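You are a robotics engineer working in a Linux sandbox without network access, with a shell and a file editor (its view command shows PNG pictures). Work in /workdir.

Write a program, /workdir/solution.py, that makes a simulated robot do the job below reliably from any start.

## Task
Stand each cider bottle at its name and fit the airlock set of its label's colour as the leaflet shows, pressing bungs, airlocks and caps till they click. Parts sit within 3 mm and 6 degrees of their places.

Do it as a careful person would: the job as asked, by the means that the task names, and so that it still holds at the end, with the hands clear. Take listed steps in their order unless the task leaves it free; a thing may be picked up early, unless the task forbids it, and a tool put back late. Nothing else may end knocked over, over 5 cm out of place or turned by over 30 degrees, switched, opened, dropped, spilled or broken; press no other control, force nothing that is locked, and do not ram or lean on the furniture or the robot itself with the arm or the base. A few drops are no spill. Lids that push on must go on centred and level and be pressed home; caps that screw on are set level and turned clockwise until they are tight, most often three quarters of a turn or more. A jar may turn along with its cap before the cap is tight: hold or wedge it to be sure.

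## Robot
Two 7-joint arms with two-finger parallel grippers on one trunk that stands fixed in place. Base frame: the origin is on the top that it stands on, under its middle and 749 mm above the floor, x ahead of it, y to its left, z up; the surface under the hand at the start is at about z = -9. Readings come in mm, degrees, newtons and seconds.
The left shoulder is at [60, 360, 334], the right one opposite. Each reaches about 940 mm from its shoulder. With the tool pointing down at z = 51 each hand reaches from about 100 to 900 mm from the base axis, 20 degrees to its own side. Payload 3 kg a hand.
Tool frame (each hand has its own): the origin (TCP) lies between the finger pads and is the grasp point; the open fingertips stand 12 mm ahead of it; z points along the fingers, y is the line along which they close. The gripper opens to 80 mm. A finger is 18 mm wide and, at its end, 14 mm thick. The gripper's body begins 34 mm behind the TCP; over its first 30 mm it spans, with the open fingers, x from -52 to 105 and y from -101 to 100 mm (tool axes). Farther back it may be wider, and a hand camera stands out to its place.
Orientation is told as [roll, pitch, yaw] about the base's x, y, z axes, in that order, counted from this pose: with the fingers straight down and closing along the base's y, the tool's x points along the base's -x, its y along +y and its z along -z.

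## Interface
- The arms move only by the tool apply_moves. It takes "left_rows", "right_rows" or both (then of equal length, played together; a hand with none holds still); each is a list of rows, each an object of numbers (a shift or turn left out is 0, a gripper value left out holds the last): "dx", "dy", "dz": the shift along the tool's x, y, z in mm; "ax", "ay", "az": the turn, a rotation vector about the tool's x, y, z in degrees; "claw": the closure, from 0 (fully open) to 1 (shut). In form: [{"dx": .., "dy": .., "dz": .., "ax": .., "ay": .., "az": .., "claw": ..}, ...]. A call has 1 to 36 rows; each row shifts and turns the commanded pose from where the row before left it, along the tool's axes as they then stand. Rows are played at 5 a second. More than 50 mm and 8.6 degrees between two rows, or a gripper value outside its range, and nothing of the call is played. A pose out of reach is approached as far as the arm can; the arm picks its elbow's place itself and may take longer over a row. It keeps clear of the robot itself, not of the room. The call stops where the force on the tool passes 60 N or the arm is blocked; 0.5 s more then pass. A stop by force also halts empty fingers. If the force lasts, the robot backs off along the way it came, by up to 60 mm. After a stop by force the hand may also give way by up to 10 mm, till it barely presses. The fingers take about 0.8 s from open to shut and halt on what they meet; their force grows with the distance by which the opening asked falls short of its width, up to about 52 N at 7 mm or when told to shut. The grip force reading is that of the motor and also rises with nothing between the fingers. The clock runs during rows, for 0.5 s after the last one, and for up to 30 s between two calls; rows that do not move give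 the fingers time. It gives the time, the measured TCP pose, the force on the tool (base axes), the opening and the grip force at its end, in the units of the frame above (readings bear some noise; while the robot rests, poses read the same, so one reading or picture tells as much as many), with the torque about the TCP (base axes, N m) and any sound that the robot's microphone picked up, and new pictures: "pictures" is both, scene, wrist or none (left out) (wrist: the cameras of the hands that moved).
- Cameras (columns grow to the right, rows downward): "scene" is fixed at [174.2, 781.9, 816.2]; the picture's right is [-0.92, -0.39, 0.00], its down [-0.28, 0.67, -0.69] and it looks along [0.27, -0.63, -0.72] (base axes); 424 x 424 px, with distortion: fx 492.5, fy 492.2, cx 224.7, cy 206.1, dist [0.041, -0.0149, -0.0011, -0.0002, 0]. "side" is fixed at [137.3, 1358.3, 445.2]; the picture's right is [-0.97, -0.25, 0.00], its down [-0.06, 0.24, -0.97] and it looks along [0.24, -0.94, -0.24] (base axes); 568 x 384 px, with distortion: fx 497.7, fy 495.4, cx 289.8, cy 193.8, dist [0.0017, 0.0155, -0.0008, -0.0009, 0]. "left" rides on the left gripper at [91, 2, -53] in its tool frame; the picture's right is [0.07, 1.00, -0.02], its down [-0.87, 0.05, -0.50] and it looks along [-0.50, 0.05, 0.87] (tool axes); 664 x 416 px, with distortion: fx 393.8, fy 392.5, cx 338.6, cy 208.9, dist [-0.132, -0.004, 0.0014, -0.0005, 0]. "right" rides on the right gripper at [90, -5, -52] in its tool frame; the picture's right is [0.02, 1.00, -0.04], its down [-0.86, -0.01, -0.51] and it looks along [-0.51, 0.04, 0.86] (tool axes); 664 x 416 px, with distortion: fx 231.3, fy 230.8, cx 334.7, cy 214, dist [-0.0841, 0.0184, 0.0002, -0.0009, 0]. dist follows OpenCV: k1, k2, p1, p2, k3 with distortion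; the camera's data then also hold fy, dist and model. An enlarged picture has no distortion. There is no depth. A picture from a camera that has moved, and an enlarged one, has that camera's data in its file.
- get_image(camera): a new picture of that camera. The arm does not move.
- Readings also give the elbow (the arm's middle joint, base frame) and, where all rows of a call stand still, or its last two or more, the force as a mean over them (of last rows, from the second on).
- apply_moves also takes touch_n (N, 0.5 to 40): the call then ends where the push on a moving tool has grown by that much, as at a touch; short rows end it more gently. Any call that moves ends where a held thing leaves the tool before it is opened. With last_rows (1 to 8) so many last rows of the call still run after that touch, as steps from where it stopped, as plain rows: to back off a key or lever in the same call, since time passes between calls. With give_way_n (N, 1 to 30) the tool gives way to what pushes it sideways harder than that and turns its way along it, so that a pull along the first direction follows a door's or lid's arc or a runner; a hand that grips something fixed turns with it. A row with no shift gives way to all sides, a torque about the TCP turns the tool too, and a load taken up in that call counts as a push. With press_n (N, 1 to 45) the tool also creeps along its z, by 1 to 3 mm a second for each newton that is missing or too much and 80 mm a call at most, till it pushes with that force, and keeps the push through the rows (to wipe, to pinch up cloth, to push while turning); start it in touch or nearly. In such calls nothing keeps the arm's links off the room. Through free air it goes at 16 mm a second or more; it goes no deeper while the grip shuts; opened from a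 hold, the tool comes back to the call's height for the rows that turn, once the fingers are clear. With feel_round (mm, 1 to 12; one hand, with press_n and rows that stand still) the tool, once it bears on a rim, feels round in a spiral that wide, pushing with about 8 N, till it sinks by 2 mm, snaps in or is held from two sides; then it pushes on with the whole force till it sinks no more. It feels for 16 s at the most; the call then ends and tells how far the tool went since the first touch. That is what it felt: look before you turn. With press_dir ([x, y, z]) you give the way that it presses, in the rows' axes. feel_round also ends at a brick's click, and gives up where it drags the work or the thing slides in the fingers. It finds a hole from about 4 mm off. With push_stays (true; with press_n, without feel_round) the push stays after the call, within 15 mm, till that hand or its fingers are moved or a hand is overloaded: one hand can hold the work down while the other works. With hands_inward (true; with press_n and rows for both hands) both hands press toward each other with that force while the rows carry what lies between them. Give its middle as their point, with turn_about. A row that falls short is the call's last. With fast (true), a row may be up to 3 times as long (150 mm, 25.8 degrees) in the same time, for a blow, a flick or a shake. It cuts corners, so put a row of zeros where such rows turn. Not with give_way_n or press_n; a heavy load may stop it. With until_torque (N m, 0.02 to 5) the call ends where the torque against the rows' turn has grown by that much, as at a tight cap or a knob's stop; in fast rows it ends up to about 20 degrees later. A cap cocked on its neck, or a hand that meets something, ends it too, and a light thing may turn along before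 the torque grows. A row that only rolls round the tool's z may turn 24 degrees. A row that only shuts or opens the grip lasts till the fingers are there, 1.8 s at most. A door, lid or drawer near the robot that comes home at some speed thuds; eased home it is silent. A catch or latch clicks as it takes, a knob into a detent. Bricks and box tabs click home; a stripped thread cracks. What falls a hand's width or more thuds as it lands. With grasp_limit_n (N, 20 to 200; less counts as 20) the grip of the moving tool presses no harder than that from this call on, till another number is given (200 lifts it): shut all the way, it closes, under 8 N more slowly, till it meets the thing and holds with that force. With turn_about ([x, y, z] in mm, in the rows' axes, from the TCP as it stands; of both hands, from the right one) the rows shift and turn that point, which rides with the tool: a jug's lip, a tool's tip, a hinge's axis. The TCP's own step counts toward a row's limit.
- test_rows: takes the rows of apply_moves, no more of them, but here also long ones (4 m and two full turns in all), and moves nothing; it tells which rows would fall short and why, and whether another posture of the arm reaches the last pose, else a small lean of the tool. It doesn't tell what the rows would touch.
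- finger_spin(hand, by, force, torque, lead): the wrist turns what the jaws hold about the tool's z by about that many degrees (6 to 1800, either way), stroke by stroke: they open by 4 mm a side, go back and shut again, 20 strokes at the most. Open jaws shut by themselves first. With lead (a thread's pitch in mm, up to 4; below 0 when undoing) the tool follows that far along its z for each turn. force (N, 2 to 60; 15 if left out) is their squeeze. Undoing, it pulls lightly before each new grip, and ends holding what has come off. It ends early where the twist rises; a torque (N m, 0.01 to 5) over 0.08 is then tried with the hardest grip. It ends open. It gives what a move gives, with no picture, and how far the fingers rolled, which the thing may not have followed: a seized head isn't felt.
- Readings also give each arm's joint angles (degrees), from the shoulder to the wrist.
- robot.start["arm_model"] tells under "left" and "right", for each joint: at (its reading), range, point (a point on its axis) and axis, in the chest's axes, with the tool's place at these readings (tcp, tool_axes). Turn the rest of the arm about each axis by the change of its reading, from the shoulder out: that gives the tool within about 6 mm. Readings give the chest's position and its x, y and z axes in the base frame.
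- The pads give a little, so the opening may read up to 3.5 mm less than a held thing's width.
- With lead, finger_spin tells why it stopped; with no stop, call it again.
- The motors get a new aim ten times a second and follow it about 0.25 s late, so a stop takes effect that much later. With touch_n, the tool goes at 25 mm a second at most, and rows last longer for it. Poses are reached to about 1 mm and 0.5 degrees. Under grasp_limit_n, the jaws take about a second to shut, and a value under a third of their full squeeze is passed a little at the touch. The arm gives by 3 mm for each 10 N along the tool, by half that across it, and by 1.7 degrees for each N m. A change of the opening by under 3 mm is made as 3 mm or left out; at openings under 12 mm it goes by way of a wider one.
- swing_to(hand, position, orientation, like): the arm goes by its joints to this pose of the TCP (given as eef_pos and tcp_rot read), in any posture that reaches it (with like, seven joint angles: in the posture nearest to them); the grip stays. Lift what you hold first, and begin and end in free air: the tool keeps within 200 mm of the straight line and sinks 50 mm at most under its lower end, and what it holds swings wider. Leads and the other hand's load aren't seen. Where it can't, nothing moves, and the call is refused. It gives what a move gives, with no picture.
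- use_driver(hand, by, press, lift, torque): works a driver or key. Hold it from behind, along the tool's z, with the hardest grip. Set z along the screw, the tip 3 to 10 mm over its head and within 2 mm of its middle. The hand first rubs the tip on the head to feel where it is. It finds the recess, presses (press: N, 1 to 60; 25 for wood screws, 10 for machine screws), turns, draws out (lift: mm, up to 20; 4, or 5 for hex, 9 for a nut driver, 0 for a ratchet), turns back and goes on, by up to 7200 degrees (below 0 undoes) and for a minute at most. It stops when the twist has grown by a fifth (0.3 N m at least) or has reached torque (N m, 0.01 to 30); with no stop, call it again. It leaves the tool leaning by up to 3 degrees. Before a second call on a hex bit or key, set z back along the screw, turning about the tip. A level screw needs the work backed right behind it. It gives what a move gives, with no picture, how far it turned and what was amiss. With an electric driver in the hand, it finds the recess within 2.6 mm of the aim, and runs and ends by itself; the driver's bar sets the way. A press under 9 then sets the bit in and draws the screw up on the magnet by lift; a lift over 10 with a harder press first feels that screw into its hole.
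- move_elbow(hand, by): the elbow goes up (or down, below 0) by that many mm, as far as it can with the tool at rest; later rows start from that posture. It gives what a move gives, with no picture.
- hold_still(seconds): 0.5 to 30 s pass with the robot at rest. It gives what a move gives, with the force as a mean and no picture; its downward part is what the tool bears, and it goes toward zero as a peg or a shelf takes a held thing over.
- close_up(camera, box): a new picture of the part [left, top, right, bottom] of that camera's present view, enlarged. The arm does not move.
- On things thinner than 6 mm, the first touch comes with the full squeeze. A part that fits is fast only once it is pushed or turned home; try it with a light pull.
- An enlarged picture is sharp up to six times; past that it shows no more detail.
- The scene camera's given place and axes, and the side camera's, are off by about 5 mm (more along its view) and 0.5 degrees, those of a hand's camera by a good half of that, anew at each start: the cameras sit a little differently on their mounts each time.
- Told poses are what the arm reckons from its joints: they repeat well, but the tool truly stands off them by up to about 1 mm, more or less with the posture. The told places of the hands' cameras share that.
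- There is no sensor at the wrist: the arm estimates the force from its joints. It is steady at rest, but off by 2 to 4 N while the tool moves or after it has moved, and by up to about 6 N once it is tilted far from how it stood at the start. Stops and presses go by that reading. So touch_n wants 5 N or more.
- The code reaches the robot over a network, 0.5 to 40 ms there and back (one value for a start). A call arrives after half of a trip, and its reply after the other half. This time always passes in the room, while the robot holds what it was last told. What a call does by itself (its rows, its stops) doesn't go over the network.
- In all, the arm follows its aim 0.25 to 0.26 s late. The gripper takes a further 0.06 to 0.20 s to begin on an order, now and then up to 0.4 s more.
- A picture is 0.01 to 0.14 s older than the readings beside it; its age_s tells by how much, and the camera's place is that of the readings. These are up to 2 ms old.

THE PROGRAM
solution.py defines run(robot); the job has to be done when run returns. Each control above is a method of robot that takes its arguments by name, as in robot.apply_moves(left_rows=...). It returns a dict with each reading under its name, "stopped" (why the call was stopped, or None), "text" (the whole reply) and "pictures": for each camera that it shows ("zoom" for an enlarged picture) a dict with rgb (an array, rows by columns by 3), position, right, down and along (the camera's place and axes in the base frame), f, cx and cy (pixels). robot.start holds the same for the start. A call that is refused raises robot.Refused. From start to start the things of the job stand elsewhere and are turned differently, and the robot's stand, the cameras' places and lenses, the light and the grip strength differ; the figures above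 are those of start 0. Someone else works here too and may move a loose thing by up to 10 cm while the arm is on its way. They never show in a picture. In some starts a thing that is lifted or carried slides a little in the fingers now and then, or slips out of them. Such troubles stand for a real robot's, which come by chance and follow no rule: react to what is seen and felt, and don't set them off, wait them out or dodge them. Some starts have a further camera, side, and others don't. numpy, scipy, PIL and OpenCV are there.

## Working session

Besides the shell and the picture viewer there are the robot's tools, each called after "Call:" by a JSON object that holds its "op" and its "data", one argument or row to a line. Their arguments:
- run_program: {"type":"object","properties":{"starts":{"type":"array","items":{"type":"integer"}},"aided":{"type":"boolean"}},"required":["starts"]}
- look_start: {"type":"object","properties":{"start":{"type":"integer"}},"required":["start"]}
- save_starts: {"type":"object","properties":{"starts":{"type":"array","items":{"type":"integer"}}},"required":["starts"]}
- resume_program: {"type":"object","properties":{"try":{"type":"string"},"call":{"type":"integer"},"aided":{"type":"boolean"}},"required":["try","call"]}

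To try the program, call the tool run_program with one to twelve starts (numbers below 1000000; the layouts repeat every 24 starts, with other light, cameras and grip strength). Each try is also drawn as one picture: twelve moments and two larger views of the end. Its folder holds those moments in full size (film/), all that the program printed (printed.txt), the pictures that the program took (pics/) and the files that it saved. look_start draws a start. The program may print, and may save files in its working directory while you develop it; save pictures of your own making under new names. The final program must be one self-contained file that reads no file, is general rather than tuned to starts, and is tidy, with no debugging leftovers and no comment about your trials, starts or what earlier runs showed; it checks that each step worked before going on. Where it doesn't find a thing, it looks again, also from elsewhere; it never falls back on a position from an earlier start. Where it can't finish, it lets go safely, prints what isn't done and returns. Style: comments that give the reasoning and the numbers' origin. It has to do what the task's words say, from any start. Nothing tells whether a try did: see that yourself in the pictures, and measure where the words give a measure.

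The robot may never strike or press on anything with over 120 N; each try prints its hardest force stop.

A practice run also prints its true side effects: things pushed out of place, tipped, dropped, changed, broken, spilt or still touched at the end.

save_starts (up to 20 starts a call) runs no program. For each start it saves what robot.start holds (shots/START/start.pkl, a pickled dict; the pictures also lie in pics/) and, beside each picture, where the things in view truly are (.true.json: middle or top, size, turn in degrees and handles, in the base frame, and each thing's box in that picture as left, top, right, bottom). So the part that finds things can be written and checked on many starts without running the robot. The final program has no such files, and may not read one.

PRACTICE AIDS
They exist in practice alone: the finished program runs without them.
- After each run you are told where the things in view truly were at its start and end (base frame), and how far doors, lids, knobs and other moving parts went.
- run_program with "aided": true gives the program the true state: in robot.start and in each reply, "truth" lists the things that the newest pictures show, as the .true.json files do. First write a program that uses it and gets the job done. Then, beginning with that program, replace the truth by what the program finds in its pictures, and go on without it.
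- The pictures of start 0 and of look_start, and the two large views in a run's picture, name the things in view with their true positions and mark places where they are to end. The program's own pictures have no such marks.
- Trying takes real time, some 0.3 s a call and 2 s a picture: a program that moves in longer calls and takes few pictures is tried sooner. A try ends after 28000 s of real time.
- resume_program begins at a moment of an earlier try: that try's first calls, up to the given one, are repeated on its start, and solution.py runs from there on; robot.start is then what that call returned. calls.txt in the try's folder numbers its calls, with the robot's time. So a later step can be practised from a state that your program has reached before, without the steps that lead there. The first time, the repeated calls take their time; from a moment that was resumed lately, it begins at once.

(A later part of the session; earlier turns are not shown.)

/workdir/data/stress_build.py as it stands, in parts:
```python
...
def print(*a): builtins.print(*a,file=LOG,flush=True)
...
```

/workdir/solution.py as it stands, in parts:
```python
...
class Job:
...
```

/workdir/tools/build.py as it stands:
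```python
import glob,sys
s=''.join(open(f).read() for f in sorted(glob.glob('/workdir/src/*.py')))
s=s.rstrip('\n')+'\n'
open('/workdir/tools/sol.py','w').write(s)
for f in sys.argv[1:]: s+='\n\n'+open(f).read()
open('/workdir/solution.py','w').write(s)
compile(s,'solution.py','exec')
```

View /workdir/view/a.png

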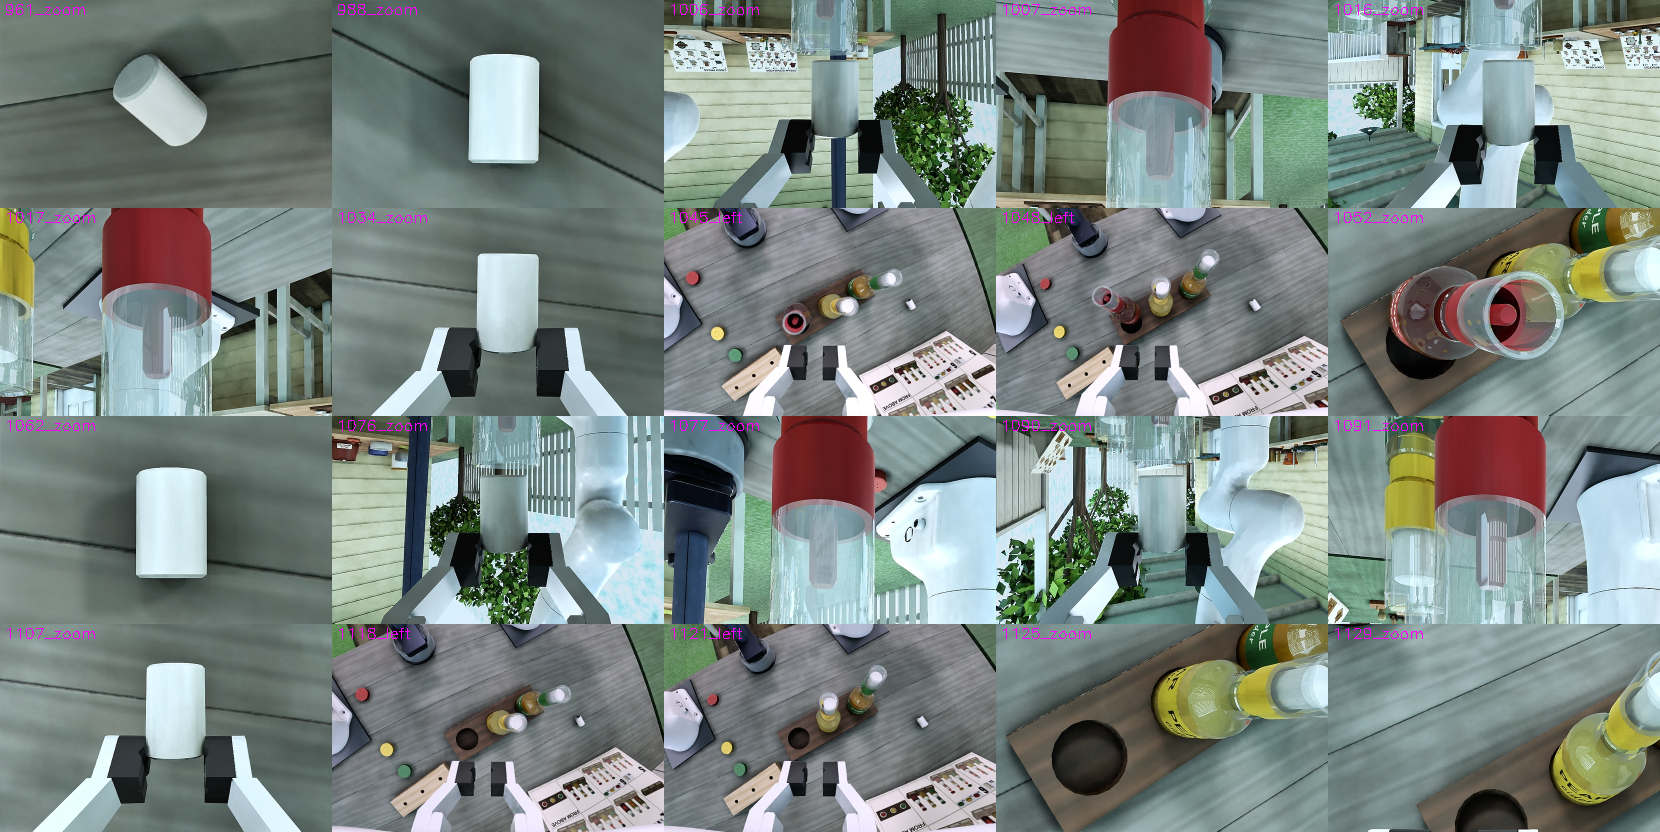

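```bash
cd /workdir && cat src/70_plan.py src/35_things.py
```

```text
# ---------------------------------------------------------------------------------------------
# Choosing how to hold a part and from which side to come
# ---------------------------------------------------------------------------------------------

HOVER = 50.0  # the hand comes in a straight line from this far, from where its camera sees the spot
PAD_MIDDLE, PAD_HALF = np.array([0, 0, 3.5]), np.array([9, 0, 8.5])  # the pads, in the tool's frame

# How far the fingers reach down from a part's top. They stay above the bottle's lip when they hold a
# bung by its flange, above the table with a cap, and let most of a bell hang down into its cup.
GRIP_DEPTHS = {"bottle": 19, "bung": 10, "airlock": 31, "bell": 9, "cap": 9.5}
SLANTS = (0, 12, 20, 27, 35, 43, 49, 55, 62)  # of the fingers against the part's axis
SIDE_GRIPS = {"bung": (20,), "airlock": (38, 70), "bell": (17,), "cap": (6,)}  # from the foot
# For a lying bottle: height, slant and cost. It hangs best from just under its shoulder. Its body only
# just fits in the hand, so the fingers can slant only at its foot.
BOTTLE_GRIPS = ((82, 90, 0), (55, 90, 6), (30, 90, 12), (20, 105, 26), (20, 120, 28), (20, 135, 30))
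AWKWARD = 14.0  # costs above this mean a poor view, a joint near its limit, or under 3 mm of room


def slanted(slants):
    """A part's axis in the tool's frame for each slant, to either side, with a cost for each."""
    for slant in sorted({*slants, *np.negative(slants)}):
        # A slant that brings the camera over the hand lets the load hide its seat, so it costs more.
        yield turn(Y, slant) @ -UP, slant / 8 if slant > 0 else -slant / 12 + (slant / 20) ** 2


def final_grips(part):
    """The ways of holding the part by its top, to fit it: (the part in the tool's frame, a cost)."""
    for axis, cost in slanted(SLANTS):
        top = PAD_MIDDLE + axis * (GRIP_DEPTHS[part.kind] * part.scale - np.abs(axis) @ PAD_HALF)
        # A bottle that is lifted off its side by the neck twists in the fingers, so that is the last resort.
        unsure = part.kind == "bottle" and part.lying
        yield replace(part, foot=top - axis * part.length, axis=axis), cost + AWKWARD * unsure


def between_pads(part, height, axis):
    return replace(part, foot=PAD_MIDDLE - axis * height, axis=axis)


def table_grips(part):
    """The ways of holding the part just to move it about on the table."""
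    if not part.lying:
        for held, cost in final_grips(part):
            yield held if part.axis[2] > 0 else held.flipped, cost / 2
    elif part.kind == "bottle":
        for height, slant, cost in BOTTLE_GRIPS:
            for axis, _ in slanted([slant]):
                yield between_pads(part, height * part.scale, axis), cost
    else:
        for (axis, _), height in product(slanted(range(45, 136, 15)), SIDE_GRIPS[part.kind]):
            yield between_pads(part, height * part.scale, axis), 4 * abs(axis[2])
        # What has rolled against something is pinched end to end; an airlock by its cup, just above the stem.
        begin, ahead = (SUNK["airlock"] * part.scale, FINGERTIP + 7) if part.kind == "airlock" else (0, FINGERTIP - 4)
        for axis in (Y, -Y):
            yield replace(part, foot=ahead * UP - axis * (begin + part.length) / 2, axis=axis), 6


def rough_grips(part):
    """The same and, for a tight spot, grips with the pads' very edge, or askew so that the jaws turn a stubby part."""
    grips = list(table_grips(part))
    if part.lying and part.kind in ("bung", "bell"):
        skews = np.tan(np.radians(np.linspace(-66, 66, 7)))
        grips += [(between_pads(part, part.length / 2, unit(axis + skew * Y)), 8)
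                  for axis, skew in product(circle(Y, 15), skews)]
    for (held, cost), aside in product(grips, (0, -7, 7)):  # 2 mm short of the edge
        yield replace(held, foot=held.foot + aside * X), cost + abs(aside)


def pushes(part):
    """The ways of setting the fingertips' lowest edge on the part's top, to press it home."""
    for axis, cost in slanted((0, 15, 30, 45)):
        yield replace(part, foot=PAD_MIDDLE - np.sign(axis) * PAD_HALF - axis * part.length, axis=axis), cost


def grip_width(held):
    if abs(held.axis[1]) > 0.3:  # askew or end to end: the rim of its top stands out farthest
        return 2 * (abs(held.top[1]) + held.radius * np.hypot(*held.axis[::2]))
    middle = (PAD_MIDDLE - held.foot) @ held.axis
    return 2 * held.radius_at((middle + np.linspace(-8, 8, 9)).clip(1, held.length - 1)).max()


def lift_needed(places, axes, opening, room):
    """By how much these poses have to be raised to keep the fingertips 1.5 mm off the table."""
    corner = PAD_HALF + (opening / 2 + FINGER_THICKNESS) * Y
    lowest = places[..., 2] + axes[..., 2, :] @ PAD_MIDDLE - np.abs(axes[..., 2, :]) @ corner
    return np.maximum(room.table + 1.5 - lowest, 0)


@dataclass
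class Station:
    """Where a hand works on a part, the way from there to where it hovers, and its arm's posture while it does."""
    cost: float
    hand: Hand = None
    part: Part = None
    held: Part = None
    place: np.ndarray = None
    axes: np.ndarray = None
    way: np.ndarray = None
    posture: np.ndarray = None
    opening: float = 0.0


def hand_gaps(hand, places, axes, ways, opening, skip):
    """For each pose, the room that the hand has at it and along its way out."""
    centres, radii = hand_spheres(opening)
    spheres = (places + np.multiply.outer((0, 0.25, 0.55, 1), ways))[:, :, None] + centres @ inverse(axes)
    gap = hand.room.gaps(spheres, radii, skip)
    gap[..., FINGER_SPHERES:] = np.minimum(gap, spheres[..., 2] - radii - hand.room.table)[..., FINGER_SPHERES:] - 2
    return np.minimum(gap, gaps([hand.other.fence], spheres, radii)).min((0, 2))


def find_station(hand, part, held, skip, opening=None, aslant=False):
    """The best of the poses all round the part's axis in which it lies in the hand as held does.

    The hand comes straight down or, if aslant is allowed and something overhangs, along its fingers.
    """
    opening = grip_width(held) + 11 if opening is None else opening
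    axes = frame_along(part.axis) @ turn(UP, np.arange(0, 360, 10.0)) @ frame_along(held.axis).T
    axes = axes[(np.abs(axes[:, 2, 1]) < 0.43) & (axes[:, 2, 2] < 0.05)]  # closing within 25 degrees of level
    places, ways = part.foot - axes @ held.foot, np.tile(HOVER * UP, (len(axes), 1))
    lift = lift_needed(places, axes, opening, hand.room)
    places[:, 2] += lift
    gap = hand_gaps(hand, places, axes, ways, opening, skip)
    if aslant:
        ways[gap < 2] = HOVER * unit(0.2 * UP - axes[gap < 2, :, 2])
        gap = hand_gaps(hand, places, axes, ways, opening, skip)
    roomy = gap > (-1 if hand.load else 1)  # a grip comes out a little other than planned
    roomy &= (lift < 8) | (np.abs(axes[:, 2, 1]) < 0.12)
    places, axes, ways, gap = places[roomy], axes[roomy], ways[roomy], gap[roomy]
    if not len(gap):
        return Station(np.inf)
    above, cost = hand.reach(places + ways, axes)
    below = hand.arm.follow(hand.arm.follow(above, places + ways / 2, axes), places - ways / 5, axes)
    possible = hand.arm.allowed(below, 4) & (below[:, 3] > 40) & (hand.arm_gaps(below, hand.other.parked) > 0)
    if hand.load:
        possible &= hand.travel_gaps(above) > -5
    cost = np.where(possible, np.maximum(cost, hand.arm.awkwardness(below)) + 8 * np.exp(-gap / 5), np.inf)
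    # If at all possible from above, and closing level.
    cost += 1 + axes[:, 2, 2] + 5 * (ways[:, 2] < HOVER) + 15 * np.abs(axes[:, 2, 1])
    for place, tried in hand.letdowns:  # the axes differ by 0.6 when they are 25 degrees apart
        cost += 6 * (np.linalg.norm(places - place, axis=1) < 25) * (np.linalg.norm(axes - tried, axis=(1, 2)) < 0.6)
    best = cost.argmin()
    return Station(cost[best], hand, part, held, places[best], axes[best], ways[best], above[best], opening)


def ways_to_take(hands, part, grips, skip):
    """The stations from which the part can be taken with this family of grips, the best first."""
    stations = []
    for held, cost in grips(part):
        for hand in hands:  # an upright airlock stands in the rack, and has to go straight up
            station = find_station(hand, part, held, [part] + skip, aslant=part.kind != "airlock" or part.lying)
            stations.append(replace(station, cost=station.cost + cost))
    return sorted((station for station in stations if station.cost < np.inf), key=lambda station: station.cost)


def best_take(takes, goal, skip):
    """Of these stations, the one whose grip also serves best at the goal, with the cost of both ends."""
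    best = Station(np.inf)
    for take in takes:
        if take.cost < best.cost:
            cost = take.cost + find_station(take.hand, goal, take.held, [take.part] + skip).cost
            best = min(best, replace(take, cost=cost), key=lambda station: station.cost)
    return best


def free_spots(room, part):
    """Places on the table where a part can wait, best first: roomy, and in easy reach of both hands."""
    spots = level_grid([(280, -400), (640, 400)], 40, room.table).reshape(-1, 3)
    rings = np.multiply.outer((30, 70, 110), circle(UP, 30)) + 15 * UP
    around = room.gaps(spots[:, None, None] + rings, 0.0, [part])
    costs = np.linalg.norm(spots[:, :2] - (430, 0), axis=1) / 15 - around.mean((1, 2))
    usable = (around[:, 0].min(1) > 30) & room.on_table(spots[:, None, None] + rings).all((1, 2))
    chosen = []
    for spot in spots[usable][np.argsort(costs[usable])]:
        if all(np.linalg.norm(spot - other) > 100 for other in chosen):
            chosen.append(spot)
    return chosen


def waiting_poses(room, part):
    """Where and how the part can be set down; the state is "missing" where it will then tip over."""
    spots, state = free_spots(room, part)[:6], "loose"
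    tilts = {"bottle": [0] + [90] * int(part.lying), "airlock": [90]}.get(part.kind, [90 * part.lying])
    # Near the table the hand turns what stands on its head by some 70 degrees at the most, enough to tip
    # a bung or a bell. A cap has to be stood on its rim, for which the rack's top gives the room.
    if part.axis[2] < -0.7 and part.kind == "cap":
        spots, tilts = room.on_rack((-0.5, 0.5)), [90]
    elif part.axis[2] < -0.7:
        spots, tilts, state = [spot + 6 * UP for spot in spots], [115], "missing"
    return [replace(pose, state=state) for spot in spots for pose in resting_poses(part, spot, tilts, 8)]


def plan_move(hands, part, away_from):
    """The best station to take the part from, and the free spot to set it down at."""
    takes = ways_to_take(hands, part, table_grips, [])
    poses = [pose for pose in waiting_poses(hands[0].room, part) if np.linalg.norm(pose.middle - away_from) > 160]
    return min([(Station(np.inf), None)] + [(best_take(takes, pose, []), pose) for pose in poses],
               key=lambda move: move[0].cost)


def gets_shut_in(hands, part):
    """Whether the hands could not get at a small part any more, with what stands in the caddy at its turn."""
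    room, caddy, present = hands[0].room, hands[0].room.caddy, hands[0].room.parts
    feet = [caddy.at(well * WELL_PITCH * X - SUNK["bottle"] * UP) for well in WELLS]
    if part.kind == "bottle" or cdist(feet, [part.middle]).min() > 180:  # beyond the hand's reach round its fingers
        return False
    room.parts = [Part("bottle", part.colour, foot, UP, part.scale, "fitted") for foot in feet]
    room.parts += [replace(bottle, kind="airlock", foot=bottle.top) for bottle in room.parts if part.kind != "bung"]
    takes = ways_to_take(hands, part, table_grips, [])
    room.parts = present
    return not takes or takes[0].cost > 1.3 * AWKWARD


def plan_fetch(hands, part, goal, support, grips):
    """The next station on the part's way to the goal, and where to set down what is taken there (None: at the goal).

    Where one grip won't do, the part is first moved to a free spot with one of the given grips, or else
    a neighbour that hems it in. Before a bottle, whatever it would shut in is moved.
    """
    room = hands[0].room
    others = [other for other in room.parts if other.state == "loose" and other is not part]
    for other in others:
        if part.kind == "bottle" and part.attempts < 5 and gets_shut_in(hands, other):
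            best, stopover = plan_move(hands, other, goal.foot)
            if stopover:
                return best, stopover
    best, stopover = best_take(ways_to_take(hands, part, final_grips, []), goal, support), None
    if best.cost < AWKWARD:
        return best, stopover
    takes = ways_to_take(hands, part, grips, [])
    for pose in waiting_poses(room, part):
        first = best_take(takes, pose, [])
        if first.cost < best.cost - 2:
            second = best_take(ways_to_take(hands, pose, final_grips, [part]), goal, [part] + support)
            if second.cost < best.cost - 2:
                best, stopover = replace(first, cost=max(first.cost, second.cost)), pose
    for other in others:
        if best.cost > AWKWARD and np.linalg.norm(other.middle - part.middle) < 200:
            freed = ways_to_take(hands, part, grips, [other])
            if freed and (not takes or freed[0].cost < takes[0].cost - 3):
                first, pose = plan_move(hands, other, part.middle)
                if first.cost < best.cost - 2:
                    best, stopover = first, pose
    return best, stopover


def pose_for(part, held, axes):
    """The tool's pose, turned as little as can be from these axes, in which held comes to lie on part."""
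    axes = shortest_turn(axes @ held.axis, part.axis) @ axes
    return part.foot - axes @ held.foot, axes


# ---------------------------------------------------------------------------------------------
# The things of the job
# ---------------------------------------------------------------------------------------------

# Sizes were measured in enlarged pictures and are those that go with a caddy 300 mm long. The whole
# kit is larger or smaller by one factor, which is found from the caddy.
# Outlines of the turned parts: (radius, height) from the foot's rim to the top's rim.
PROFILES = {
    "bottle": np.array([(27, 0), (30.5, 5), (30.9, 34), (30.9, 82), (30.5, 92), (29, 102), (25, 110), (16, 123),
                        (14.6, 129), (14.6, 143), (15.8, 144.5), (15.8, 149), (15, 150)]),
    "bung": np.array([(8.5, 0), (10.1, 9), (10.1, 13.99), (14, 14), (14, 25), (13, 26)]),
    "airlock": np.array([(3.3, 0), (4.4, 5), (4.4, 21.29), (12.9, 21.3), (16.5, 24.7), (16.5, 45.6), (16.5, 83.3)]),
    "bell": np.array([(10.5, 0), (11.4, 1), (11.4, 33), (10.4, 34)]),
    "cap": np.array([(19.8, 0), (19.8, 11), (18.8, 12)]),
}
PAINTED = {"bottle": 102, "airlock": 45.6}  # clear above this height
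LABEL = (38, 84.5)  # the heights of its edges
BORDERS = {"bottle": LABEL, "airlock": (PAINTED["airlock"],)}  # heights at which the colour changes
SUNK = {"bottle": 24, "bung": 14, "airlock": 21.3, "bell": 49.5, "cap": 9}  # its foot under its support's top
COVERED = {**SUNK, "bell": 12, "cap": 0}  # how much of it cannot be seen then


@dataclass(eq=False)
class Part:
    kind: str
    colour: str
    foot: np.ndarray  # the middle of its lower end
    axis: np.ndarray
    scale: float
    state: str = "missing"  # or loose, held, fitted
    home: bool = False  # it has clicked, or has been seen at its seat
    attempts: int = 0
    squash: tuple = (0.0, 0.0, 0.0)  # in a grip: along the jaws, by the share of its width that it has lost

    def __str__(self):
        return f"{self.colour} {self.kind}"

    @property
    def paint(self):
        return "cider" if self.kind == "bottle" else self.colour

    @property
    def length(self):
        return PROFILES[self.kind][-1, 1] * self.scale

    @property
    def radius(self):
        return PROFILES[self.kind][:, 0].max() * self.scale

    @property
    def middle(self):
        return self.foot + self.axis * self.length / 2

    @property
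    def top(self):
        return self.foot + self.axis * self.length

    @property
    def core_height(self):
        """Of the middle of its coloured body, by which it is found."""
        return {"airlock": 33 * self.scale, "bottle": 55 * self.scale}.get(self.kind, self.length / 2)

    @property
    def core(self):
        return self.foot + self.axis * self.core_height

    @property
    def lying(self):
        return abs(self.axis[2]) < 0.7

    @property
    def flipped(self):
        return replace(self, foot=self.top, axis=-self.axis)

    def radius_at(self, height):
        radii, heights = PROFILES[self.kind].T * self.scale
        return np.interp(height, heights, radii, left=0, right=0)

    def carried(self, place, axes):
        """The same part, so far told in a frame that has this place and these axes."""
        return replace(self, foot=place + axes @ self.foot, axis=axes @ self.axis, squash=axes @ self.squash)

    def turned(self, rotation, pivot):
        return self.carried(pivot - rotation @ pivot, rotation)

    def seen_from(self, place, axes):
        return self.carried(-axes.T @ place, axes.T)

    def solids(self):
        """A stack of cylinders that holds the part."""
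        radii, heights = PROFILES[self.kind].T * self.scale
        steps = (0, *{"bottle": (6, 7), "bung": (2,), "airlock": (2,)}.get(self.kind, ()), len(radii) - 1)
        return [Cylinder(self.foot + self.axis * heights[a], self.axis, radii[a:b + 1].max(), heights[b] - heights[a])
                for a, b in zip(steps, steps[1:])]

    def spheres(self):
        """Small spheres just under the part's surface."""
        heights = np.linspace(2, self.length - 2, int(self.length / 18) + 2)
        ring = circle(self.axis, 60)
        centres = self.foot + heights[:, None, None] * self.axis + (self.radius_at(heights) - 2)[:, None, None] * ring
        return centres.reshape(-1, 3), np.full(centres.size // 3, 3.0)

    def surroundings(self, margin):
        """Corners of a box round the part, to aim a close-up by."""
        signs = np.array([(x, y, z) for x in (-1, 1) for y in (-1, 1) for z in (-1, 1)])
        half = np.array([self.radius, self.radius, self.length / 2]) + margin
        return self.middle + (signs * half) @ frame_along(self.axis).T

    def take_along(self, other, points):
        """Where points of this part get to when it is moved to the other one's place."""
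        rotation = Rotation.from_rotvec(np.cross(self.axis, other.axis)).as_matrix()
        return other.foot + (points - self.foot) @ rotation.T * other.scale / self.scale

    def outline(self, eye, painted=False):
        """Points on the part's silhouette as seen from the eye, and its outward normals there."""
        profile = PROFILES[self.kind]
        profile = (profile[profile[:, 1] <= PAINTED.get(self.kind, np.inf)] if painted else profile) * self.scale
        frame = frame_along(self.axis)
        eye = (eye - self.foot) @ frame
        spacing = self.radius / 10
        sides = np.diff(np.vstack([(0, 0), profile, (0, profile[-1, 1])]), axis=0)
        normals = unit(sides[:, ::-1] * (1, -1))

        def revolve(radial, height, angle):
            return np.column_stack(np.broadcast_arrays(radial * np.cos(angle), radial * np.sin(angle), height))

        points, tangents, outward = [], [], []
        for i, (radius, height) in enumerate(profile):
            # A rim is on the silhouette where just one of its two faces looks at the eye.
            angle = np.linspace(0, 2 * np.pi, int(2 * np.pi * radius / spacing) + 1, endpoint=False)
            rim, below, above = (revolve(*v, angle) for v in ((radius, height), normals[i], normals[i + 1]))
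            on = (np.sum(below * (eye - rim), -1) > 0) != (np.sum(above * (eye - rim), -1) > 0)
            on &= sides[i, 0] * sides[i + 1, 1] > sides[i, 1] * sides[i + 1, 0]
            points += [rim[on]]
            tangents += [revolve(1, 0, angle[on] + np.pi / 2)]
            outward += [(below + above)[on]]
            # A cone is on it along the two lines where the view grazes it.
            across, up = normals[i + 1]
            cosine = (across * radius + up * (height - eye[2])) / max(across * np.hypot(*eye[:2]), 1e-9)
            # Seen nearly end on, they get fewer points, lest one spot of the picture count many times over.
            aside = np.sqrt(max(eye[:2] @ eye[:2] - radius ** 2, 0)) / np.linalg.norm(eye - height * UP)
            count = int(np.linalg.norm(sides[i + 1]) * min(1.5 * aside, 1) / spacing)
            if abs(cosine) < 1 and count:
                line = profile[i] + (np.arange(count)[:, None] + 0.5) / count * sides[i + 1]
                for angle in np.arctan2(eye[1], eye[0]) + np.array([-1, 1]) * np.arccos(cosine):
                    points += [revolve(*line.T, angle)]
                    tangents += [revolve(*sides[i + 1], np.full(count, angle))]
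                    outward += [revolve(across, up, np.full(count, angle))]
        points, tangents, outward = map(np.vstack, (points, tangents, outward))
        sight = unit(eye - points)
        normals = unit(np.cross(tangents, sight))
        normals *= np.sign(np.sum(normals * outward, -1))[:, None]
        # Keep those whose line of sight, moved out a little, misses the rest of the part.
        ray = (points + 0.5 * normals)[:, None] + np.linspace(-3, 3, 61)[:, None] * self.radius * sight[:, None]
        free = (np.hypot(ray[..., 0], ray[..., 1]) >= np.interp(ray[..., 2], *profile.T[::-1], left=0, right=0)).all(1)
        free &= (self.state != "fitted") | (points[:, 2] > COVERED[self.kind] * self.scale - 0.5)
        points, normals = points[free], normals[free]
        for height in () if painted else BORDERS.get(self.kind, ()):
            angle = np.radians(np.arange(0, 360, 6))
            border = revolve(self.radius, height * self.scale, angle)
            facing = np.sum(revolve(1, 0, angle) * (eye - border), -1) > 0
            points = np.vstack([points, border[facing]])
            normals = np.vstack([normals, unit(np.cross(revolve(1, 0, angle + np.pi / 2), eye - border))[facing]])
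        points = points @ frame.T
        return self.foot + points - np.outer(points @ self.squash, unit(self.squash)), normals @ frame.T


CADDY_SIZE = np.array([300.0, 100.0, 32.0])
RACK_SIZE = np.array([200.0, 60.0, 30.0])  # the wooden holder that airlocks may stand in
WELL_PITCH, WELL_RADIUS, RACK_PITCH = 100.0, 32.3, 66.0


@dataclass(eq=False)
class Block:
    """The caddy or the airlocks' rack."""
    size: np.ndarray
    top: np.ndarray  # the middle of its upper face
    yaw: float
    scale: float

    @property
    def axes(self):
        return turn(UP, self.yaw)

    def at(self, local):
        return self.top + np.asarray(local, float) @ self.axes.T * self.scale

    def solids(self):
        return [Box(self.at((0, 0, -self.size[2] / 2)), self.axes, self.size * self.scale / 2)]

    def take_along(self, other, points):
        return other.at((points - self.top) @ self.axes / self.scale)

    def outline(self, eye):
        """Points and normals on the upper face's edges that stand against the table, and on the wells' rims."""
        points, normals = [np.zeros((0, 3))], [np.zeros((0, 3))]
        for normal in (X, -X, Y, -Y):
            middle, along = normal * self.size / 2, np.cross(UP, normal) * self.size / 2
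            if (eye - self.at(middle)) @ self.axes @ normal < 0:
                line = middle + np.linspace(-0.92, 0.92, int(np.linalg.norm(along) / 2))[:, None] * along
                points += [line]
                normals += [np.tile(normal, (len(line), 1))]
        if self.size is CADDY_SIZE:
            ring = circle(UP, 8)
            points += [well * WELL_PITCH * X + WELL_RADIUS * ring for well in (-1, 0, 1)]
            normals += [ring] * 3
        points, normals = self.at(np.vstack(points)), np.vstack(normals) @ self.axes.T
        return points, unit(np.cross(np.cross(UP, normals), eye - points))
```

```bash
cd /workdir && ls -t dev | head -20; cat src/00_head.py; for f in $(ls -t dev/*.py | head -3); do echo "== $f"; head -70 $f; done; echo; cat tools/lg.sh tools/raw.py tools/state.py | head -80
```

```text
t_letgo.py
cling.py
peek.py
rough.py
exp6.py
exp5.py
exp4.py
log.py
exp3.py
restore.py
tr.py
snap.py
exp2.py
common.py
exp1.py
survey2.py
swingtest.py
survey.py
"""Stand three cider bottles in their caddy and fit their airlock sets.

Units are mm, degrees and newtons; places are in the base frame unless a name says otherwise.
"""
import warnings
from contextlib import suppress
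from dataclasses import dataclass, replace
from itertools import product

import cv2
import numpy as np
from scipy import ndimage
from scipy.spatial.distance import cdist
from scipy.spatial.transform import Rotation

warnings.filterwarnings("ignore", "Gimbal lock")  # a level hand has many sets of angles, and any of them will do

== dev/t_letgo.py

def run(robot):
    import pickle, base64
    class Proxy:
        def __getattr__(self, n): return getattr(robot, n)
    p = Proxy(); p.start = dict(robot.start); p.start["arm_model"] = pickle.loads(base64.b64decode(MODEL))
    p.start["pictures"] = {h: robot.get_image(camera=h)["pictures"][h] for h in ("left", "right")}
    job = Job(p); room = job.room; s = 0.96
    room.unseen = [Box(np.array([950.0, 0, 0]), np.eye(3), np.array([400.0, 1000, 370]))]; room.table = -9.5
    job.wells = {"green": -1, "yellow": 0, "red": 1}
    room.caddy = Block(CADDY_SIZE, np.array([271, 148, 21.5]), -86.0, s)
    for colour, xy in (("green", (264, 244)), ("yellow", (271, 149)), ("red", (278, 53))):
        for kind, z in zip(STEPS, (70, 141, 172, 182, 210)):
            q = Part(kind, "white" if kind == "bell" else colour, np.zeros(3), UP, s, "fitted", True)
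            q.foot = np.array([*xy, z - q.length / 2]); room.parts.append(q); job.stacks[colour].append(q)
    part = job.stacks["red"].pop(); part.state, part.home = "held", False
    hand = job.hands[0]; hand.load = part.seen_from(hand.place, hand.axes)
    job.station = Station(0, hand, part, hand.load, hand.place, hand.axes, HOVER * UP); job.misses = 1
    play = hand.play
    def told(rows, **k):
        out = play(rows, **k); print(hand.place, hand.force[2], hand.opening, (out["stopped"] or "")[:8], out.get("heard") or ""); return out
    hand.play = told
    try: job.let_go(hand, replace(part, state="fitted"))
    except Trouble as t: print(t); job.back_off()
    job.look_round = lambda: None
    job.work(); job.review(); job.stand_clear()
== dev/cling.py
import numpy as np, cv2
from scipy.spatial.transform import Rotation
def run(robot):
    r = robot.start
    h = min(("left", "right"), key=lambda h: r[h + "_eef_pos"][2])
    n = [0]
    def tell(tag, r):
        z = robot.close_up(camera=h, box=[170, 150, 500, 416]); t = z["truth"]
        cv2.imwrite(f"c{n[0]:02d}_{tag}.png", z["pictures"]["zoom"]["rgb"][:, :, ::-1]); n[0] += 1
        print(tag, r[h + "_eef_pos"], r[h + "_force"], r[h + "_width"], r[h + "_grip_force"], r.get("heard"), [(x["centre"], x["tilt"]) for x in t if x["name"].startswith("red airlock")])
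    tell("start", r); print(r[h + "_tcp_rot"])
    R = Rotation.from_euler("xyz", r[h + "_tcp_rot"], degrees=True).as_matrix() @ np.diag([-1., 1, -1])
    up = R.T @ np.array([0, 0, 1.])
    def go(v, n, tag, **k):
        tell(tag, robot.apply_moves(**{h + "_rows": [dict(dx=v[0], dy=v[1], dz=v[2])] * n}, **k))
    def claw(w): tell("claw", robot.apply_moves(**{h + "_rows": [{"claw": 1 - w / 80}]}))
    #STEPS
    claw(49)
    for i in range(4): go(-3 * up, 1, "down")
    go(10 * up, 3, "up")
    go(10 * up, 3, "up")
== dev/peek.py
def run(robot):
    r = robot.start
    for h in ("left", "right"):
        print(h, r[h + "_eef_pos"], r[h + "_tcp_rot"], r[h + "_joint angles"], r[h + "_force"], r[h + "_width"])
    print(r.get("stopped"), r.get("heard"))
    raise SystemExit

#!/bin/bash
sed -e 's/np.float64(\([^)]*\))/\1/g; s/array(\(\[[^]]*\]\))/\1/g; s/  */ /g; s/\[ /[/g; s/\. / /g; s/\.\]/]/g; s/\.,/,/g; s/stopped in row/row/; s/ (\(left\|right\) hand):/:/' runs/$1/log.txt
import sys,glob,json,os;sys.path.insert(0,'/workdir/tools')
from dat import *
def files(run): return sorted(glob.glob(f'runs/{run}/pics/*.png'),key=lambda f:int(os.path.basename(f).split('_')[0]))
def raw(f,opening=0):
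    """picture without the robot's readings: masks only the fingers, by the nominal mount"""
    d=json.load(open(f[:-4]+'.json'));d['rgb']=cv2.imread(f)[:,:,::-1].copy();p=Picture.of(d)
    m=np.zeros(p.rgb.shape[:2],np.uint8)
    if 'zoom' not in f: cv2.fillConvexPoly(m,np.int32([(280-opening*1.3,278),(385+opening*1.3,278),(450+opening*1.3,416),(215-opening*1.3,416)]),1)
    p.hidden=m>0;p.hand=int("right" in f);return p
import sys;sys.path.insert(0,'/workdir/tools')
from recon import *
def state(run,n):
    """room with the true parts at note n"""
    room,L,R,views,N=recon(run)
    T={}
    for t,x,tr in N[:n+1]:
        bells=[q for q in tr if 'bell' in q['name']]
        if len(bells)==3: T.update({('b',i):q for i,q in enumerate(bells)})
        T.update({q['name']:q for q in tr if 'bell' not in q['name']})
    room.caddy,room.parts,_=truth_things(list(T.values()));room.table=room.caddy.at(-CADDY_SIZE*UP)[2]
    for p in room.parts:
        if abs(p.axis[2])<.99: p.foot,p.axis=p.middle-turn(UP,-90.)@p.axis*p.length/2,turn(UP,-90.)@p.axis
        if min(np.linalg.norm((p.foot-room.caddy.at(w*100*X))[:2]) for w in(-1,0,1))<6: p.state='fitted'
    return room,L,R,N
def get(room,name): return [p for p in room.parts if str(p)==name][0]
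```

```bash
cd /workdir && sed -n 790,833p runs/056_start7041/calls.txt | awk '{printf "%s:%s:%s ", $1,$2,substr($4,1,5)}'; echo; sed -n '/def awkwardness/,/^    def [a-z]*(/p' src/20_arm.py; grep -n "def " src/20_arm.py
```

```text
790:961.2:apply 791:963.0:swing 792:965.2:swing 793:966.4:swing 794:967.4:swing 795:969.1:swing 796:970.1:swing 797:971.0:swing 798:971.9:swing 799:972.8:swing 800:973.7:swing 801:974.7:hold_ 802:974.7:close 803:975.6:apply 804:978.1:apply 805:979.9:apply 806:981.4:apply 807:982.5:swing 808:983.5:swing 809:984.4:swing 810:985.3:swing 811:986.3:hold_ 812:986.4:close 813:986.4:close 814:987.9:apply 815:989.6:apply 816:995.7:apply 817:996.7:hold_ 818:998.0:apply 819:999.4:swing 820:1000.4:hold_ 821:1000.4:close 822:1000.5:close 823:1002.1:swing 824:1003.2:swing 825:1004.2:hold_ 826:1004.3:close 827:1004.3:close 828:1004.5:close 829:1006.2:apply 830:1007.2:apply 831:1024.4:apply 832:1025.4:hold_ 833:1026.3:apply 
    def awkwardness(self, postures):
        """Near zero for an upright elbow with every joint well inside its range."""
        room = np.minimum(postures - self.low, self.high - postures)
        twist = (postures[:, 2] / 70) ** 2 + (postures[:, 4] / 80) ** 2 + (postures[:, 0] / 150) ** 2
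        return 6 * np.exp(-room / 9).sum(1) + twist + 2 * np.exp((45 - postures[:, 3]) / 10)

    def follow(self, postures, places, axes, rounds=3):
19:def hand_spheres(opening):
31:def stand_solids():
46:def two_turns(a, b, start, end, branch):
60:    def __init__(self, model, chest):
82:    def links(self, postures):
94:    def forward(self, postures):
100:    def solve(self, places, axes, step=4.0):
135:    def allowed(self, postures, margin):
139:    def awkwardness(self, postures):
145:    def follow(self, postures, places, axes, rounds=3):
```

```bash
cd /workdir && cat > dev/peek2.py <<'EOF'
import cv2, json
def run(robot):
    r = robot.start
    for h in ("left", "right"):
        print(h, r[h + "_eef_pos"], r[h + "_tcp_rot"], r[h + "_joint angles"], r[h + "_force"], r[h + "_wrist_torque"], r[h + "_width"])
    print(r.get("stopped"), r.get("heard"))
    for c in ("right", "scene", "side"):
        z = robot.get_image(camera=c)
        if c == "right":
            for x in z["truth"]:
                if x["centre"][2] > 60: print(x["name"], x["centre"], x.get("tilt"), x.get("size"))
    robot.close_up(camera="right", box=[230, 130, 440, 340])
    robot.close_up(camera="scene", box=[130, 50, 290, 210])
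    robot.close_up(camera="side", box=[200, 80, 380, 240])
EOF
cp dev/peek2.py solution.py; cat dev/log.py
```

```text
NOTES=[];CALLS=[];STATE={'n':0,'truth':[]}
def small(x):
    if isinstance(x,Picture): return ('Picture',pack(x))
    if isinstance(x,Part): return ('Part',dict(x.__dict__))
    if isinstance(x,Block): return ('Block',dict(x.__dict__))
    if isinstance(x,(tuple,list)): return [small(v) for v in x]
    return x
def note(tag,data,*text):
    extra=''
    if tag in('measure','load') and STATE['truth']:
        p=data[2];c=[q for q in truth_parts(STATE['truth'],p.scale) if str(q)==str(p)]
        if c:
            q=min(c,key=lambda q:np.linalg.norm(q.middle-p.middle));extra=f'| err {p.middle-q.middle} prior {data[1].middle-q.middle} tilt {angle_between(q.axis,UP)-angle_between(data[1].axis,UP):.0f}'
    print(f'#{len(NOTES)}',tag,*text,extra);NOTES.append((tag,small(data),STATE['truth']))
class Spy:
    def __init__(s,robot): s._r=robot;s.start=robot.start;s.Refused=robot.Refused
    def __getattr__(s,c):
        def f(**k):
            t0=time.process_time()
            try: r=getattr(s._r,c)(**k);STATE['n']+=1
            except s.Refused as e:
                print('  REFUSED',STATE['n'],c,str(e)[:60],np.round(k.get('position',0)));raise
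            if 'truth' in r: STATE['truth']=r['truth']
            CALLS.append((STATE['n'],c,k,{a:b for a,b in r.items() if a not in('pictures','text','truth')},t0-STATE.get('cpu',t0)));STATE['cpu']=time.process_time()
            if c=='apply_moves' or r.get('stopped') or r.get('heard'):
                h=k.get('hand') or ('left' if 'left_rows' in k else 'right')
                st=(r.get('stopped') or '').replace('; the commanded pose is now the measured one','').replace('the force on the tool changed by as much as was asked','TOUCH').split('; the commanded')[0]
                print('   ',STATE['n'],c[:5],h[0],r['t'],np.array(r[h+'_eef_pos']),'F',np.array(r[h+'_force']),'w',r[h+'_width'],st,r.get('heard',''),r['text'][:400] if 'feel_round' in k else '')
            return r
        return f
_survey=survey
def survey(hands):
    points,views=_survey(hands);note('survey',(points[::2].astype(np.float16),views));return points,views
_run=run
def run(robot):
    STATE['truth']=robot.start.get('truth',[]);note('start',None)
    try: _run(Spy(robot))
    finally: pickle.dump(CALLS,open('calls.pkl','wb'));pickle.dump(NOTES,open('notes.pkl','wb'));print('cpu',time.process_time())
```

Call:
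{"op": "resume_program", "data": {
  "try": "056_start7041",
  "call": 815,
  "aided": true
}}

```text
start 7041: the program ran to its end; ended at 990 s after 6 calls; force stops 0; side effects: al pear bell is still touched; picture: runs/057_start7041/film.png
truly, at the start (base frame, mm): bottle caddy middle [319.0, 71.0, 9.0], turned -94.0 degrees; apple cider bottle middle [264.0, 334.0, 65.0], turned 162.0 degrees; airlock bell middle [343.0, 318.0, 10.0], turned 118.0 degrees; pear cider bottle middle [469.0, 236.0, 65.0], turned -153.0 degrees; airlock bell middle [400.0, -38.0, 10.0], turned 59.0 degrees; cherry cider bottle middle [360.0, 468.0, 65.0], turned -48.0 degrees; airlock bell middle [456.0, -254.0, 10.0], turned 156.0 degrees; green bung middle [156.0, -31.0, 6.0], turned -99.0 degrees; green airlock middle [434.0, -377.0, 10.0], turned 143.0 degrees; green airlock cap middle [287.0, -229.0, -1.0], turned -149.0 degrees; yellow bung middle [246.0, -153.0, 6.0], turned -95.0 degrees; yellow airlock middle [538.0, -172.0, 10.0], turned 29.0 degrees; yellow airlock cap middle [208.0, -235.0, -1.0], turned -124.0 degrees; red bung middle [450.0, 165.0, 6.0], turned 31.0 degrees; red airlock middle [363.0, -212.0, 42.0], turned -71.0 degrees; red airlock cap middle [34.0, -209.0, -1.0], turned -86.0 degrees
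truly, at the end (base frame, mm): bottle caddy middle [319.0, 71.0, 9.0], turned -94.0 degrees; apple cider bottle middle [325.0, 168.0, 73.0], turned 172.0 degrees; airlock bell middle [321.0, 73.0, 185.0], turned 177.0 degrees; pear cider bottle middle [320.0, 71.0, 73.0], turned 147.0 degrees; airlock bell middle [308.0, -23.0, 230.0], turned 63.0 degrees; cherry cider bottle middle [311.0, -24.0, 73.0], turned -147.0 degrees; airlock bell middle [325.0, 169.0, 185.0], turned -124.0 degrees; green bung middle [325.0, 168.0, 144.0], turned 171.0 degrees; green airlock middle [325.0, 168.0, 176.0], turned 6.0 degrees; green airlock cap middle [287.0, -229.0, -1.0], turned -149.0 degrees; yellow bung middle [320.0, 71.0, 144.0], turned -62.0 degrees; yellow airlock middle [320.0, 71.0, 176.0], turned -20.0 degrees; yellow airlock cap middle [208.0, -235.0, -1.0], turned -124.0 degrees; red bung middle [311.0, -24.0, 144.0], turned -81.0 degrees; red airlock middle [311.0, -24.0, 176.0], turned -41.0 degrees; red airlock cap middle [34.0, -209.0, -1.0], turned -86.0 degrees
left [309.7, -23.3, 253.9] [0.0, -20.7, 170.3] [38.5, -1.2, 13.3, 130.2, 15.2, 67.3, -145.8] [0.7, -0.4, -1.1] [0.26, -0.03, 0.21] 20.3
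right [270.4, -723.8, 464.0] [-0.1, -0.1, -60.0] [-49.3, -25.6, -8.6, 125.1, -3.8, 80.3, 3.5] [-0.5, 2.4, -0.6] [-0.27, -0.12, -0.17] 11.0
stopped in row 6 (left hand): the force on the tool changed by as much as was asked; the commanded pose now lies on the row's line, as far along as the tool got None
apple cider bottle [325.0, 168.0, 73.0] 0 [59.0, 59.0, 143.0]
airlock bell [321.0, 73.0, 185.0] 0 [22.0, 22.0, 33.0]
pear cider bottle [320.0, 71.0, 73.0] 0 [59.0, 59.0, 143.0]
airlock bell [308.0, -23.0, 230.0] 4 [22.0, 22.0, 33.0]
cherry cider bottle [311.0, -24.0, 73.0] 0 [59.0, 59.0, 143.0]
airlock bell [325.0, 169.0, 185.0] 0 [22.0, 22.0, 33.0]
green bung [325.0, 168.0, 144.0] 0 [27.0, 25.0, 25.0]
green airlock [325.0, 168.0, 176.0] 0 [32.0, 32.0, 80.0]
yellow bung [320.0, 71.0, 144.0] 0 [27.0, 25.0, 25.0]
yellow airlock [320.0, 71.0, 176.0] 0 [32.0, 32.0, 80.0]
red bung [311.0, -24.0, 144.0] 0 [27.0, 25.0, 25.0]
red airlock [311.0, -24.0, 176.0] 0 [32.0, 32.0, 80.0]
```

```bash
cd /workdir && cat > dev/peek2.py <<'EOF'
import cv2, json
import numpy as np
from scipy.spatial.transform import Rotation
def run(robot):
    r = robot.start; h = "left"
    def tell(r):
        z = robot.close_up(camera=h, box=[200, 110, 480, 390])
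        print(r[h + "_eef_pos"], r[h + "_tcp_rot"], r[h + "_force"], r[h + "_width"], (r.get("stopped") or "")[:16], [(x["centre"], x["tilt"]) for x in z["truth"] if x["centre"][2] > 170 and x["centre"][1] < 20])
    tell(r); print(r[h + "_joint angles"])
    R = Rotation.from_euler("xyz", r[h + "_tcp_rot"], degrees=True).as_matrix() @ np.diag([-1., 1, -1])
    up = R.T @ np.array([0, 0, 1.])
    for d in [18] + [3] * 10:
        v = -d * up
        tell(robot.apply_moves(left_rows=[dict(dx=v[0], dy=v[1], dz=v[2])]))
EOF
cp dev/peek2.py solution.py
```

```text
(no output)
```

Call:
{"op": "resume_program", "data": {
  "try": "056_start7041",
  "call": 813,
  "aided": true
}}

```text
start 7041: the program ran to its end; ended at 995 s after 23 calls; force stops 0; side effects: al pear bell is still touched; picture: runs/058_start7041/film.png
truly, at the start (base frame, mm): bottle caddy middle [319.0, 71.0, 9.0], turned -94.0 degrees; apple cider bottle middle [264.0, 334.0, 65.0], turned 162.0 degrees; airlock bell middle [343.0, 318.0, 10.0], turned 118.0 degrees; pear cider bottle middle [469.0, 236.0, 65.0], turned -153.0 degrees; airlock bell middle [400.0, -38.0, 10.0], turned 59.0 degrees; cherry cider bottle middle [360.0, 468.0, 65.0], turned -48.0 degrees; airlock bell middle [456.0, -254.0, 10.0], turned 156.0 degrees; green bung middle [156.0, -31.0, 6.0], turned -99.0 degrees; green airlock middle [434.0, -377.0, 10.0], turned 143.0 degrees; green airlock cap middle [287.0, -229.0, -1.0], turned -149.0 degrees; yellow bung middle [246.0, -153.0, 6.0], turned -95.0 degrees; yellow airlock middle [538.0, -172.0, 10.0], turned 29.0 degrees; yellow airlock cap middle [208.0, -235.0, -1.0], turned -124.0 degrees; red bung middle [450.0, 165.0, 6.0],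 turned 31.0 degrees; red airlock middle [363.0, -212.0, 42.0], turned -71.0 degrees; red airlock cap middle [34.0, -209.0, -1.0], turned -86.0 degrees
truly, at the end (base frame, mm): bottle caddy middle [319.0, 71.0, 9.0], turned -94.0 degrees; apple cider bottle middle [325.0, 168.0, 73.0], turned 172.0 degrees; airlock bell middle [321.0, 73.0, 185.0], turned 177.0 degrees; pear cider bottle middle [320.0, 71.0, 73.0], turned 147.0 degrees; airlock bell middle [311.0, -24.0, 210.0], turned 62.0 degrees; cherry cider bottle middle [312.0, -24.0, 73.0], turned -148.0 degrees; airlock bell middle [325.0, 169.0, 185.0], turned -124.0 degrees; green bung middle [325.0, 168.0, 144.0], turned 171.0 degrees; green airlock middle [325.0, 168.0, 176.0], turned 6.0 degrees; green airlock cap middle [287.0, -229.0, -1.0], turned -149.0 degrees; yellow bung middle [320.0, 71.0, 144.0], turned -62.0 degrees; yellow airlock middle [320.0, 71.0, 176.0], turned -20.0 degrees; yellow airlock cap middle [208.0, -235.0, -1.0], turned -124.0 degrees; red bung middle [312.0, -24.0, 144.0], turned -81.0 degrees; red airlock middle [312.0, -24.0, 176.0], turned -42.0 degrees; red airlock cap middle [34.0, -209.0, -1.0], turned -86.0 degrees
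[312.4, -24.4, 281.6] [0.0, -20.2, 169.8] [2.8, 0.1, -0.9] 20.3  [([312.0, -25.0, 258.0], 0), ([312.0, -24.0, 176.0], 0)]
[38.5, -3.0, 13.0, 128.0, 14.6, 71.0, -145.5]
[311.7, -24.3, 263.5] [0.0, -20.3, 169.8] [2.5, 0.3, 0.2] 20.3  [([311.0, -24.0, 240.0], 0), ([312.0, -24.0, 176.0], 0)]
[311.9, -24.0, 260.4] [0.0, -20.2, 169.8] [2.5, -0.2, 0.2] 20.3  [([312.0, -24.0, 236.0], 0), ([312.0, -24.0, 176.0], 0)]
[311.9, -24.3, 258.1] [0.0, -20.2, 169.8] [2.3, -0.5, 0.4] 20.3  [([312.0, -24.0, 234.0], 0), ([312.0, -24.0, 176.0], 0)]
[311.8, -24.2, 255.1] [0.0, -20.2, 169.8] [1.8, -0.4, -0.1] 20.3  [([312.0, -24.0, 231.0], 0), ([312.0, -24.0, 176.0], 0)]
[312.3, -24.3, 251.5] [0.0, -20.2, 169.8] [1.4, 0.6, -0.5] 20.3  [([312.0, -24.0, 228.0], 0), ([312.0, -24.0, 176.0], 0)]
[312.0, -24.0, 248.7] [0.0, -20.2, 169.8] [1.9, 0.1, -0.2] 20.3  [([312.0, -24.0, 225.0], 0), ([312.0, -24.0, 176.0], 0)]
[311.9, -24.2, 246.0] [0.0, -20.2, 169.8] [1.8, 0.3, -0.1] 20.3  [([312.0, -24.0, 222.0], 0), ([312.0, -24.0, 176.0], 0)]
[312.0, -24.0, 242.6] [0.0, -20.2, 169.8] [1.6, -0.2, 0.1] 20.3  [([312.0, -24.0, 219.0], 0), ([312.0, -24.0, 176.0], 0)]
[312.1, -24.3, 240.4] [0.0, -20.2, 169.8] [0.7, 0.2, 0.2] 20.3  [([312.0, -24.0, 216.0], 0), ([312.0, -24.0, 176.0], 0)]
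[312.3, -24.4, 236.6] [0.0, -20.2, 169.8] [1.1, 0.4, 0.3] 20.3  [([312.0, -24.0, 213.0], 0), ([312.0, -24.0, 176.0], 0)]
[311.6, -24.4, 234.2] [0.0, -20.2, 169.8] [1.2, 0.0, -0.4] 20.3  [([311.0, -24.0, 210.0], 0), ([312.0, -24.0, 176.0], 0)]
```

```bash
cd /workdir && cat dev/common.py | head -30; cat > dev/stopbell.py <<'EOF'
_insert = Job.insert
def _ins(self, part, colour):
    STATE['ins'] = STATE.get('ins', 0) + (part.kind == 'bell')
    if part.kind == 'cap' or STATE['ins'] > 8: raise SystemExit
    _insert(self, part, colour)
Job.insert = _ins
_search = Job.search
def _s(self, part):
    if part.kind == 'airlock' and STATE.get('ins'): raise SystemExit
    _search(self, part)
Job.search = _s
Job.stand_clear = lambda self: None
EOF
python3 tools/build.py dev/common.py dev/tr.py dev/log.py dev/stopbell.py; head -30 dev/tr.py; tail -c 1500 runs/0{3,4}*/solution.py 2>/dev/null | grep -c Spy
```

```text
import pickle,time,builtins,os
LOG=open('log.txt','w')
def print(*a): builtins.print(*a,file=LOG,flush=True)
np.set_printoptions(precision=1,suppress=True,linewidth=200)
def pack(p):
    d=dict(p.__dict__);d['rgb']=cv2.imencode('.png',d['rgb'])[1];d['hidden']=cv2.imencode('.png',d['hidden'].astype(np.uint8))[1];return d
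COL={'apple':'green','pear':'yellow','cherry':'red'}
def truth_parts(th,s):
    parts=[]
    for t in th:
        n=t['name'];w=n.split()
        if n.endswith('cider bottle'): kind,col='bottle',COL[w[0]]
        elif w[-1] in('bung','cap','airlock'): kind,col=w[-1],w[0]
        elif w[-1]=='bell': kind,col='bell','white'
        else: continue
        ax=turn(UP,t['yaw'])@turn(Y,-t.get('tilt',0))@UP
        p=Part(kind,col,np.zeros(3),ax,s);p.foot=np.array(t['centre'])-ax*p.length/2;parts.append(p)
    return parts
def run(robot):
    J=Job(robot);L,R=J.hands;room=J.room;room.table=-9
    for h in J.hands: h.move(np.append(h.place[:2], 420), step=40);h.open(48)
    L.park();R.park();room.unseen=[]
    rng=np.random.default_rng(0);out=[]
    for h in(L,R):
        n=0
        while n<120:
            sp=np.array([rng.uniform(20,220),rng.uniform(-560,560),rng.choice([-9,-9,130])])
            part=Part('cap','red',sp,UP,1.0);held,_=list(grips(part,SLANTS))[rng.integers(9)]
            axes=turn(UP,rng.uniform(0,360))@frame_along(held.axis).T;place=part.foot-axes@held.foot
            c,r=hand_spheres(48);S=place+c@axes.T;g=room.gaps(S,r)
            if not 1<g.min()<39: continue
            post,cost=h.reach(place[None],axes[None])
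            if cost[0]>12: continue
            rv=to_rotvec(h.axes.T@axes)
            rep=robot.test_rows(**{h.name+'_rows':[dict(zip(ROW_KEYS,np.append(h.axes.T@(place-h.place),rv).tolist()))]})
            if n==0: print({k:v for k,v in rep.items() if k!='pictures'})
            out.append((h.name,place,axes,post[0],g.min(),rep['text']));n+=1
    pickle.dump(out,open('/workdir/data/tr.pkl','wb'))
70
```

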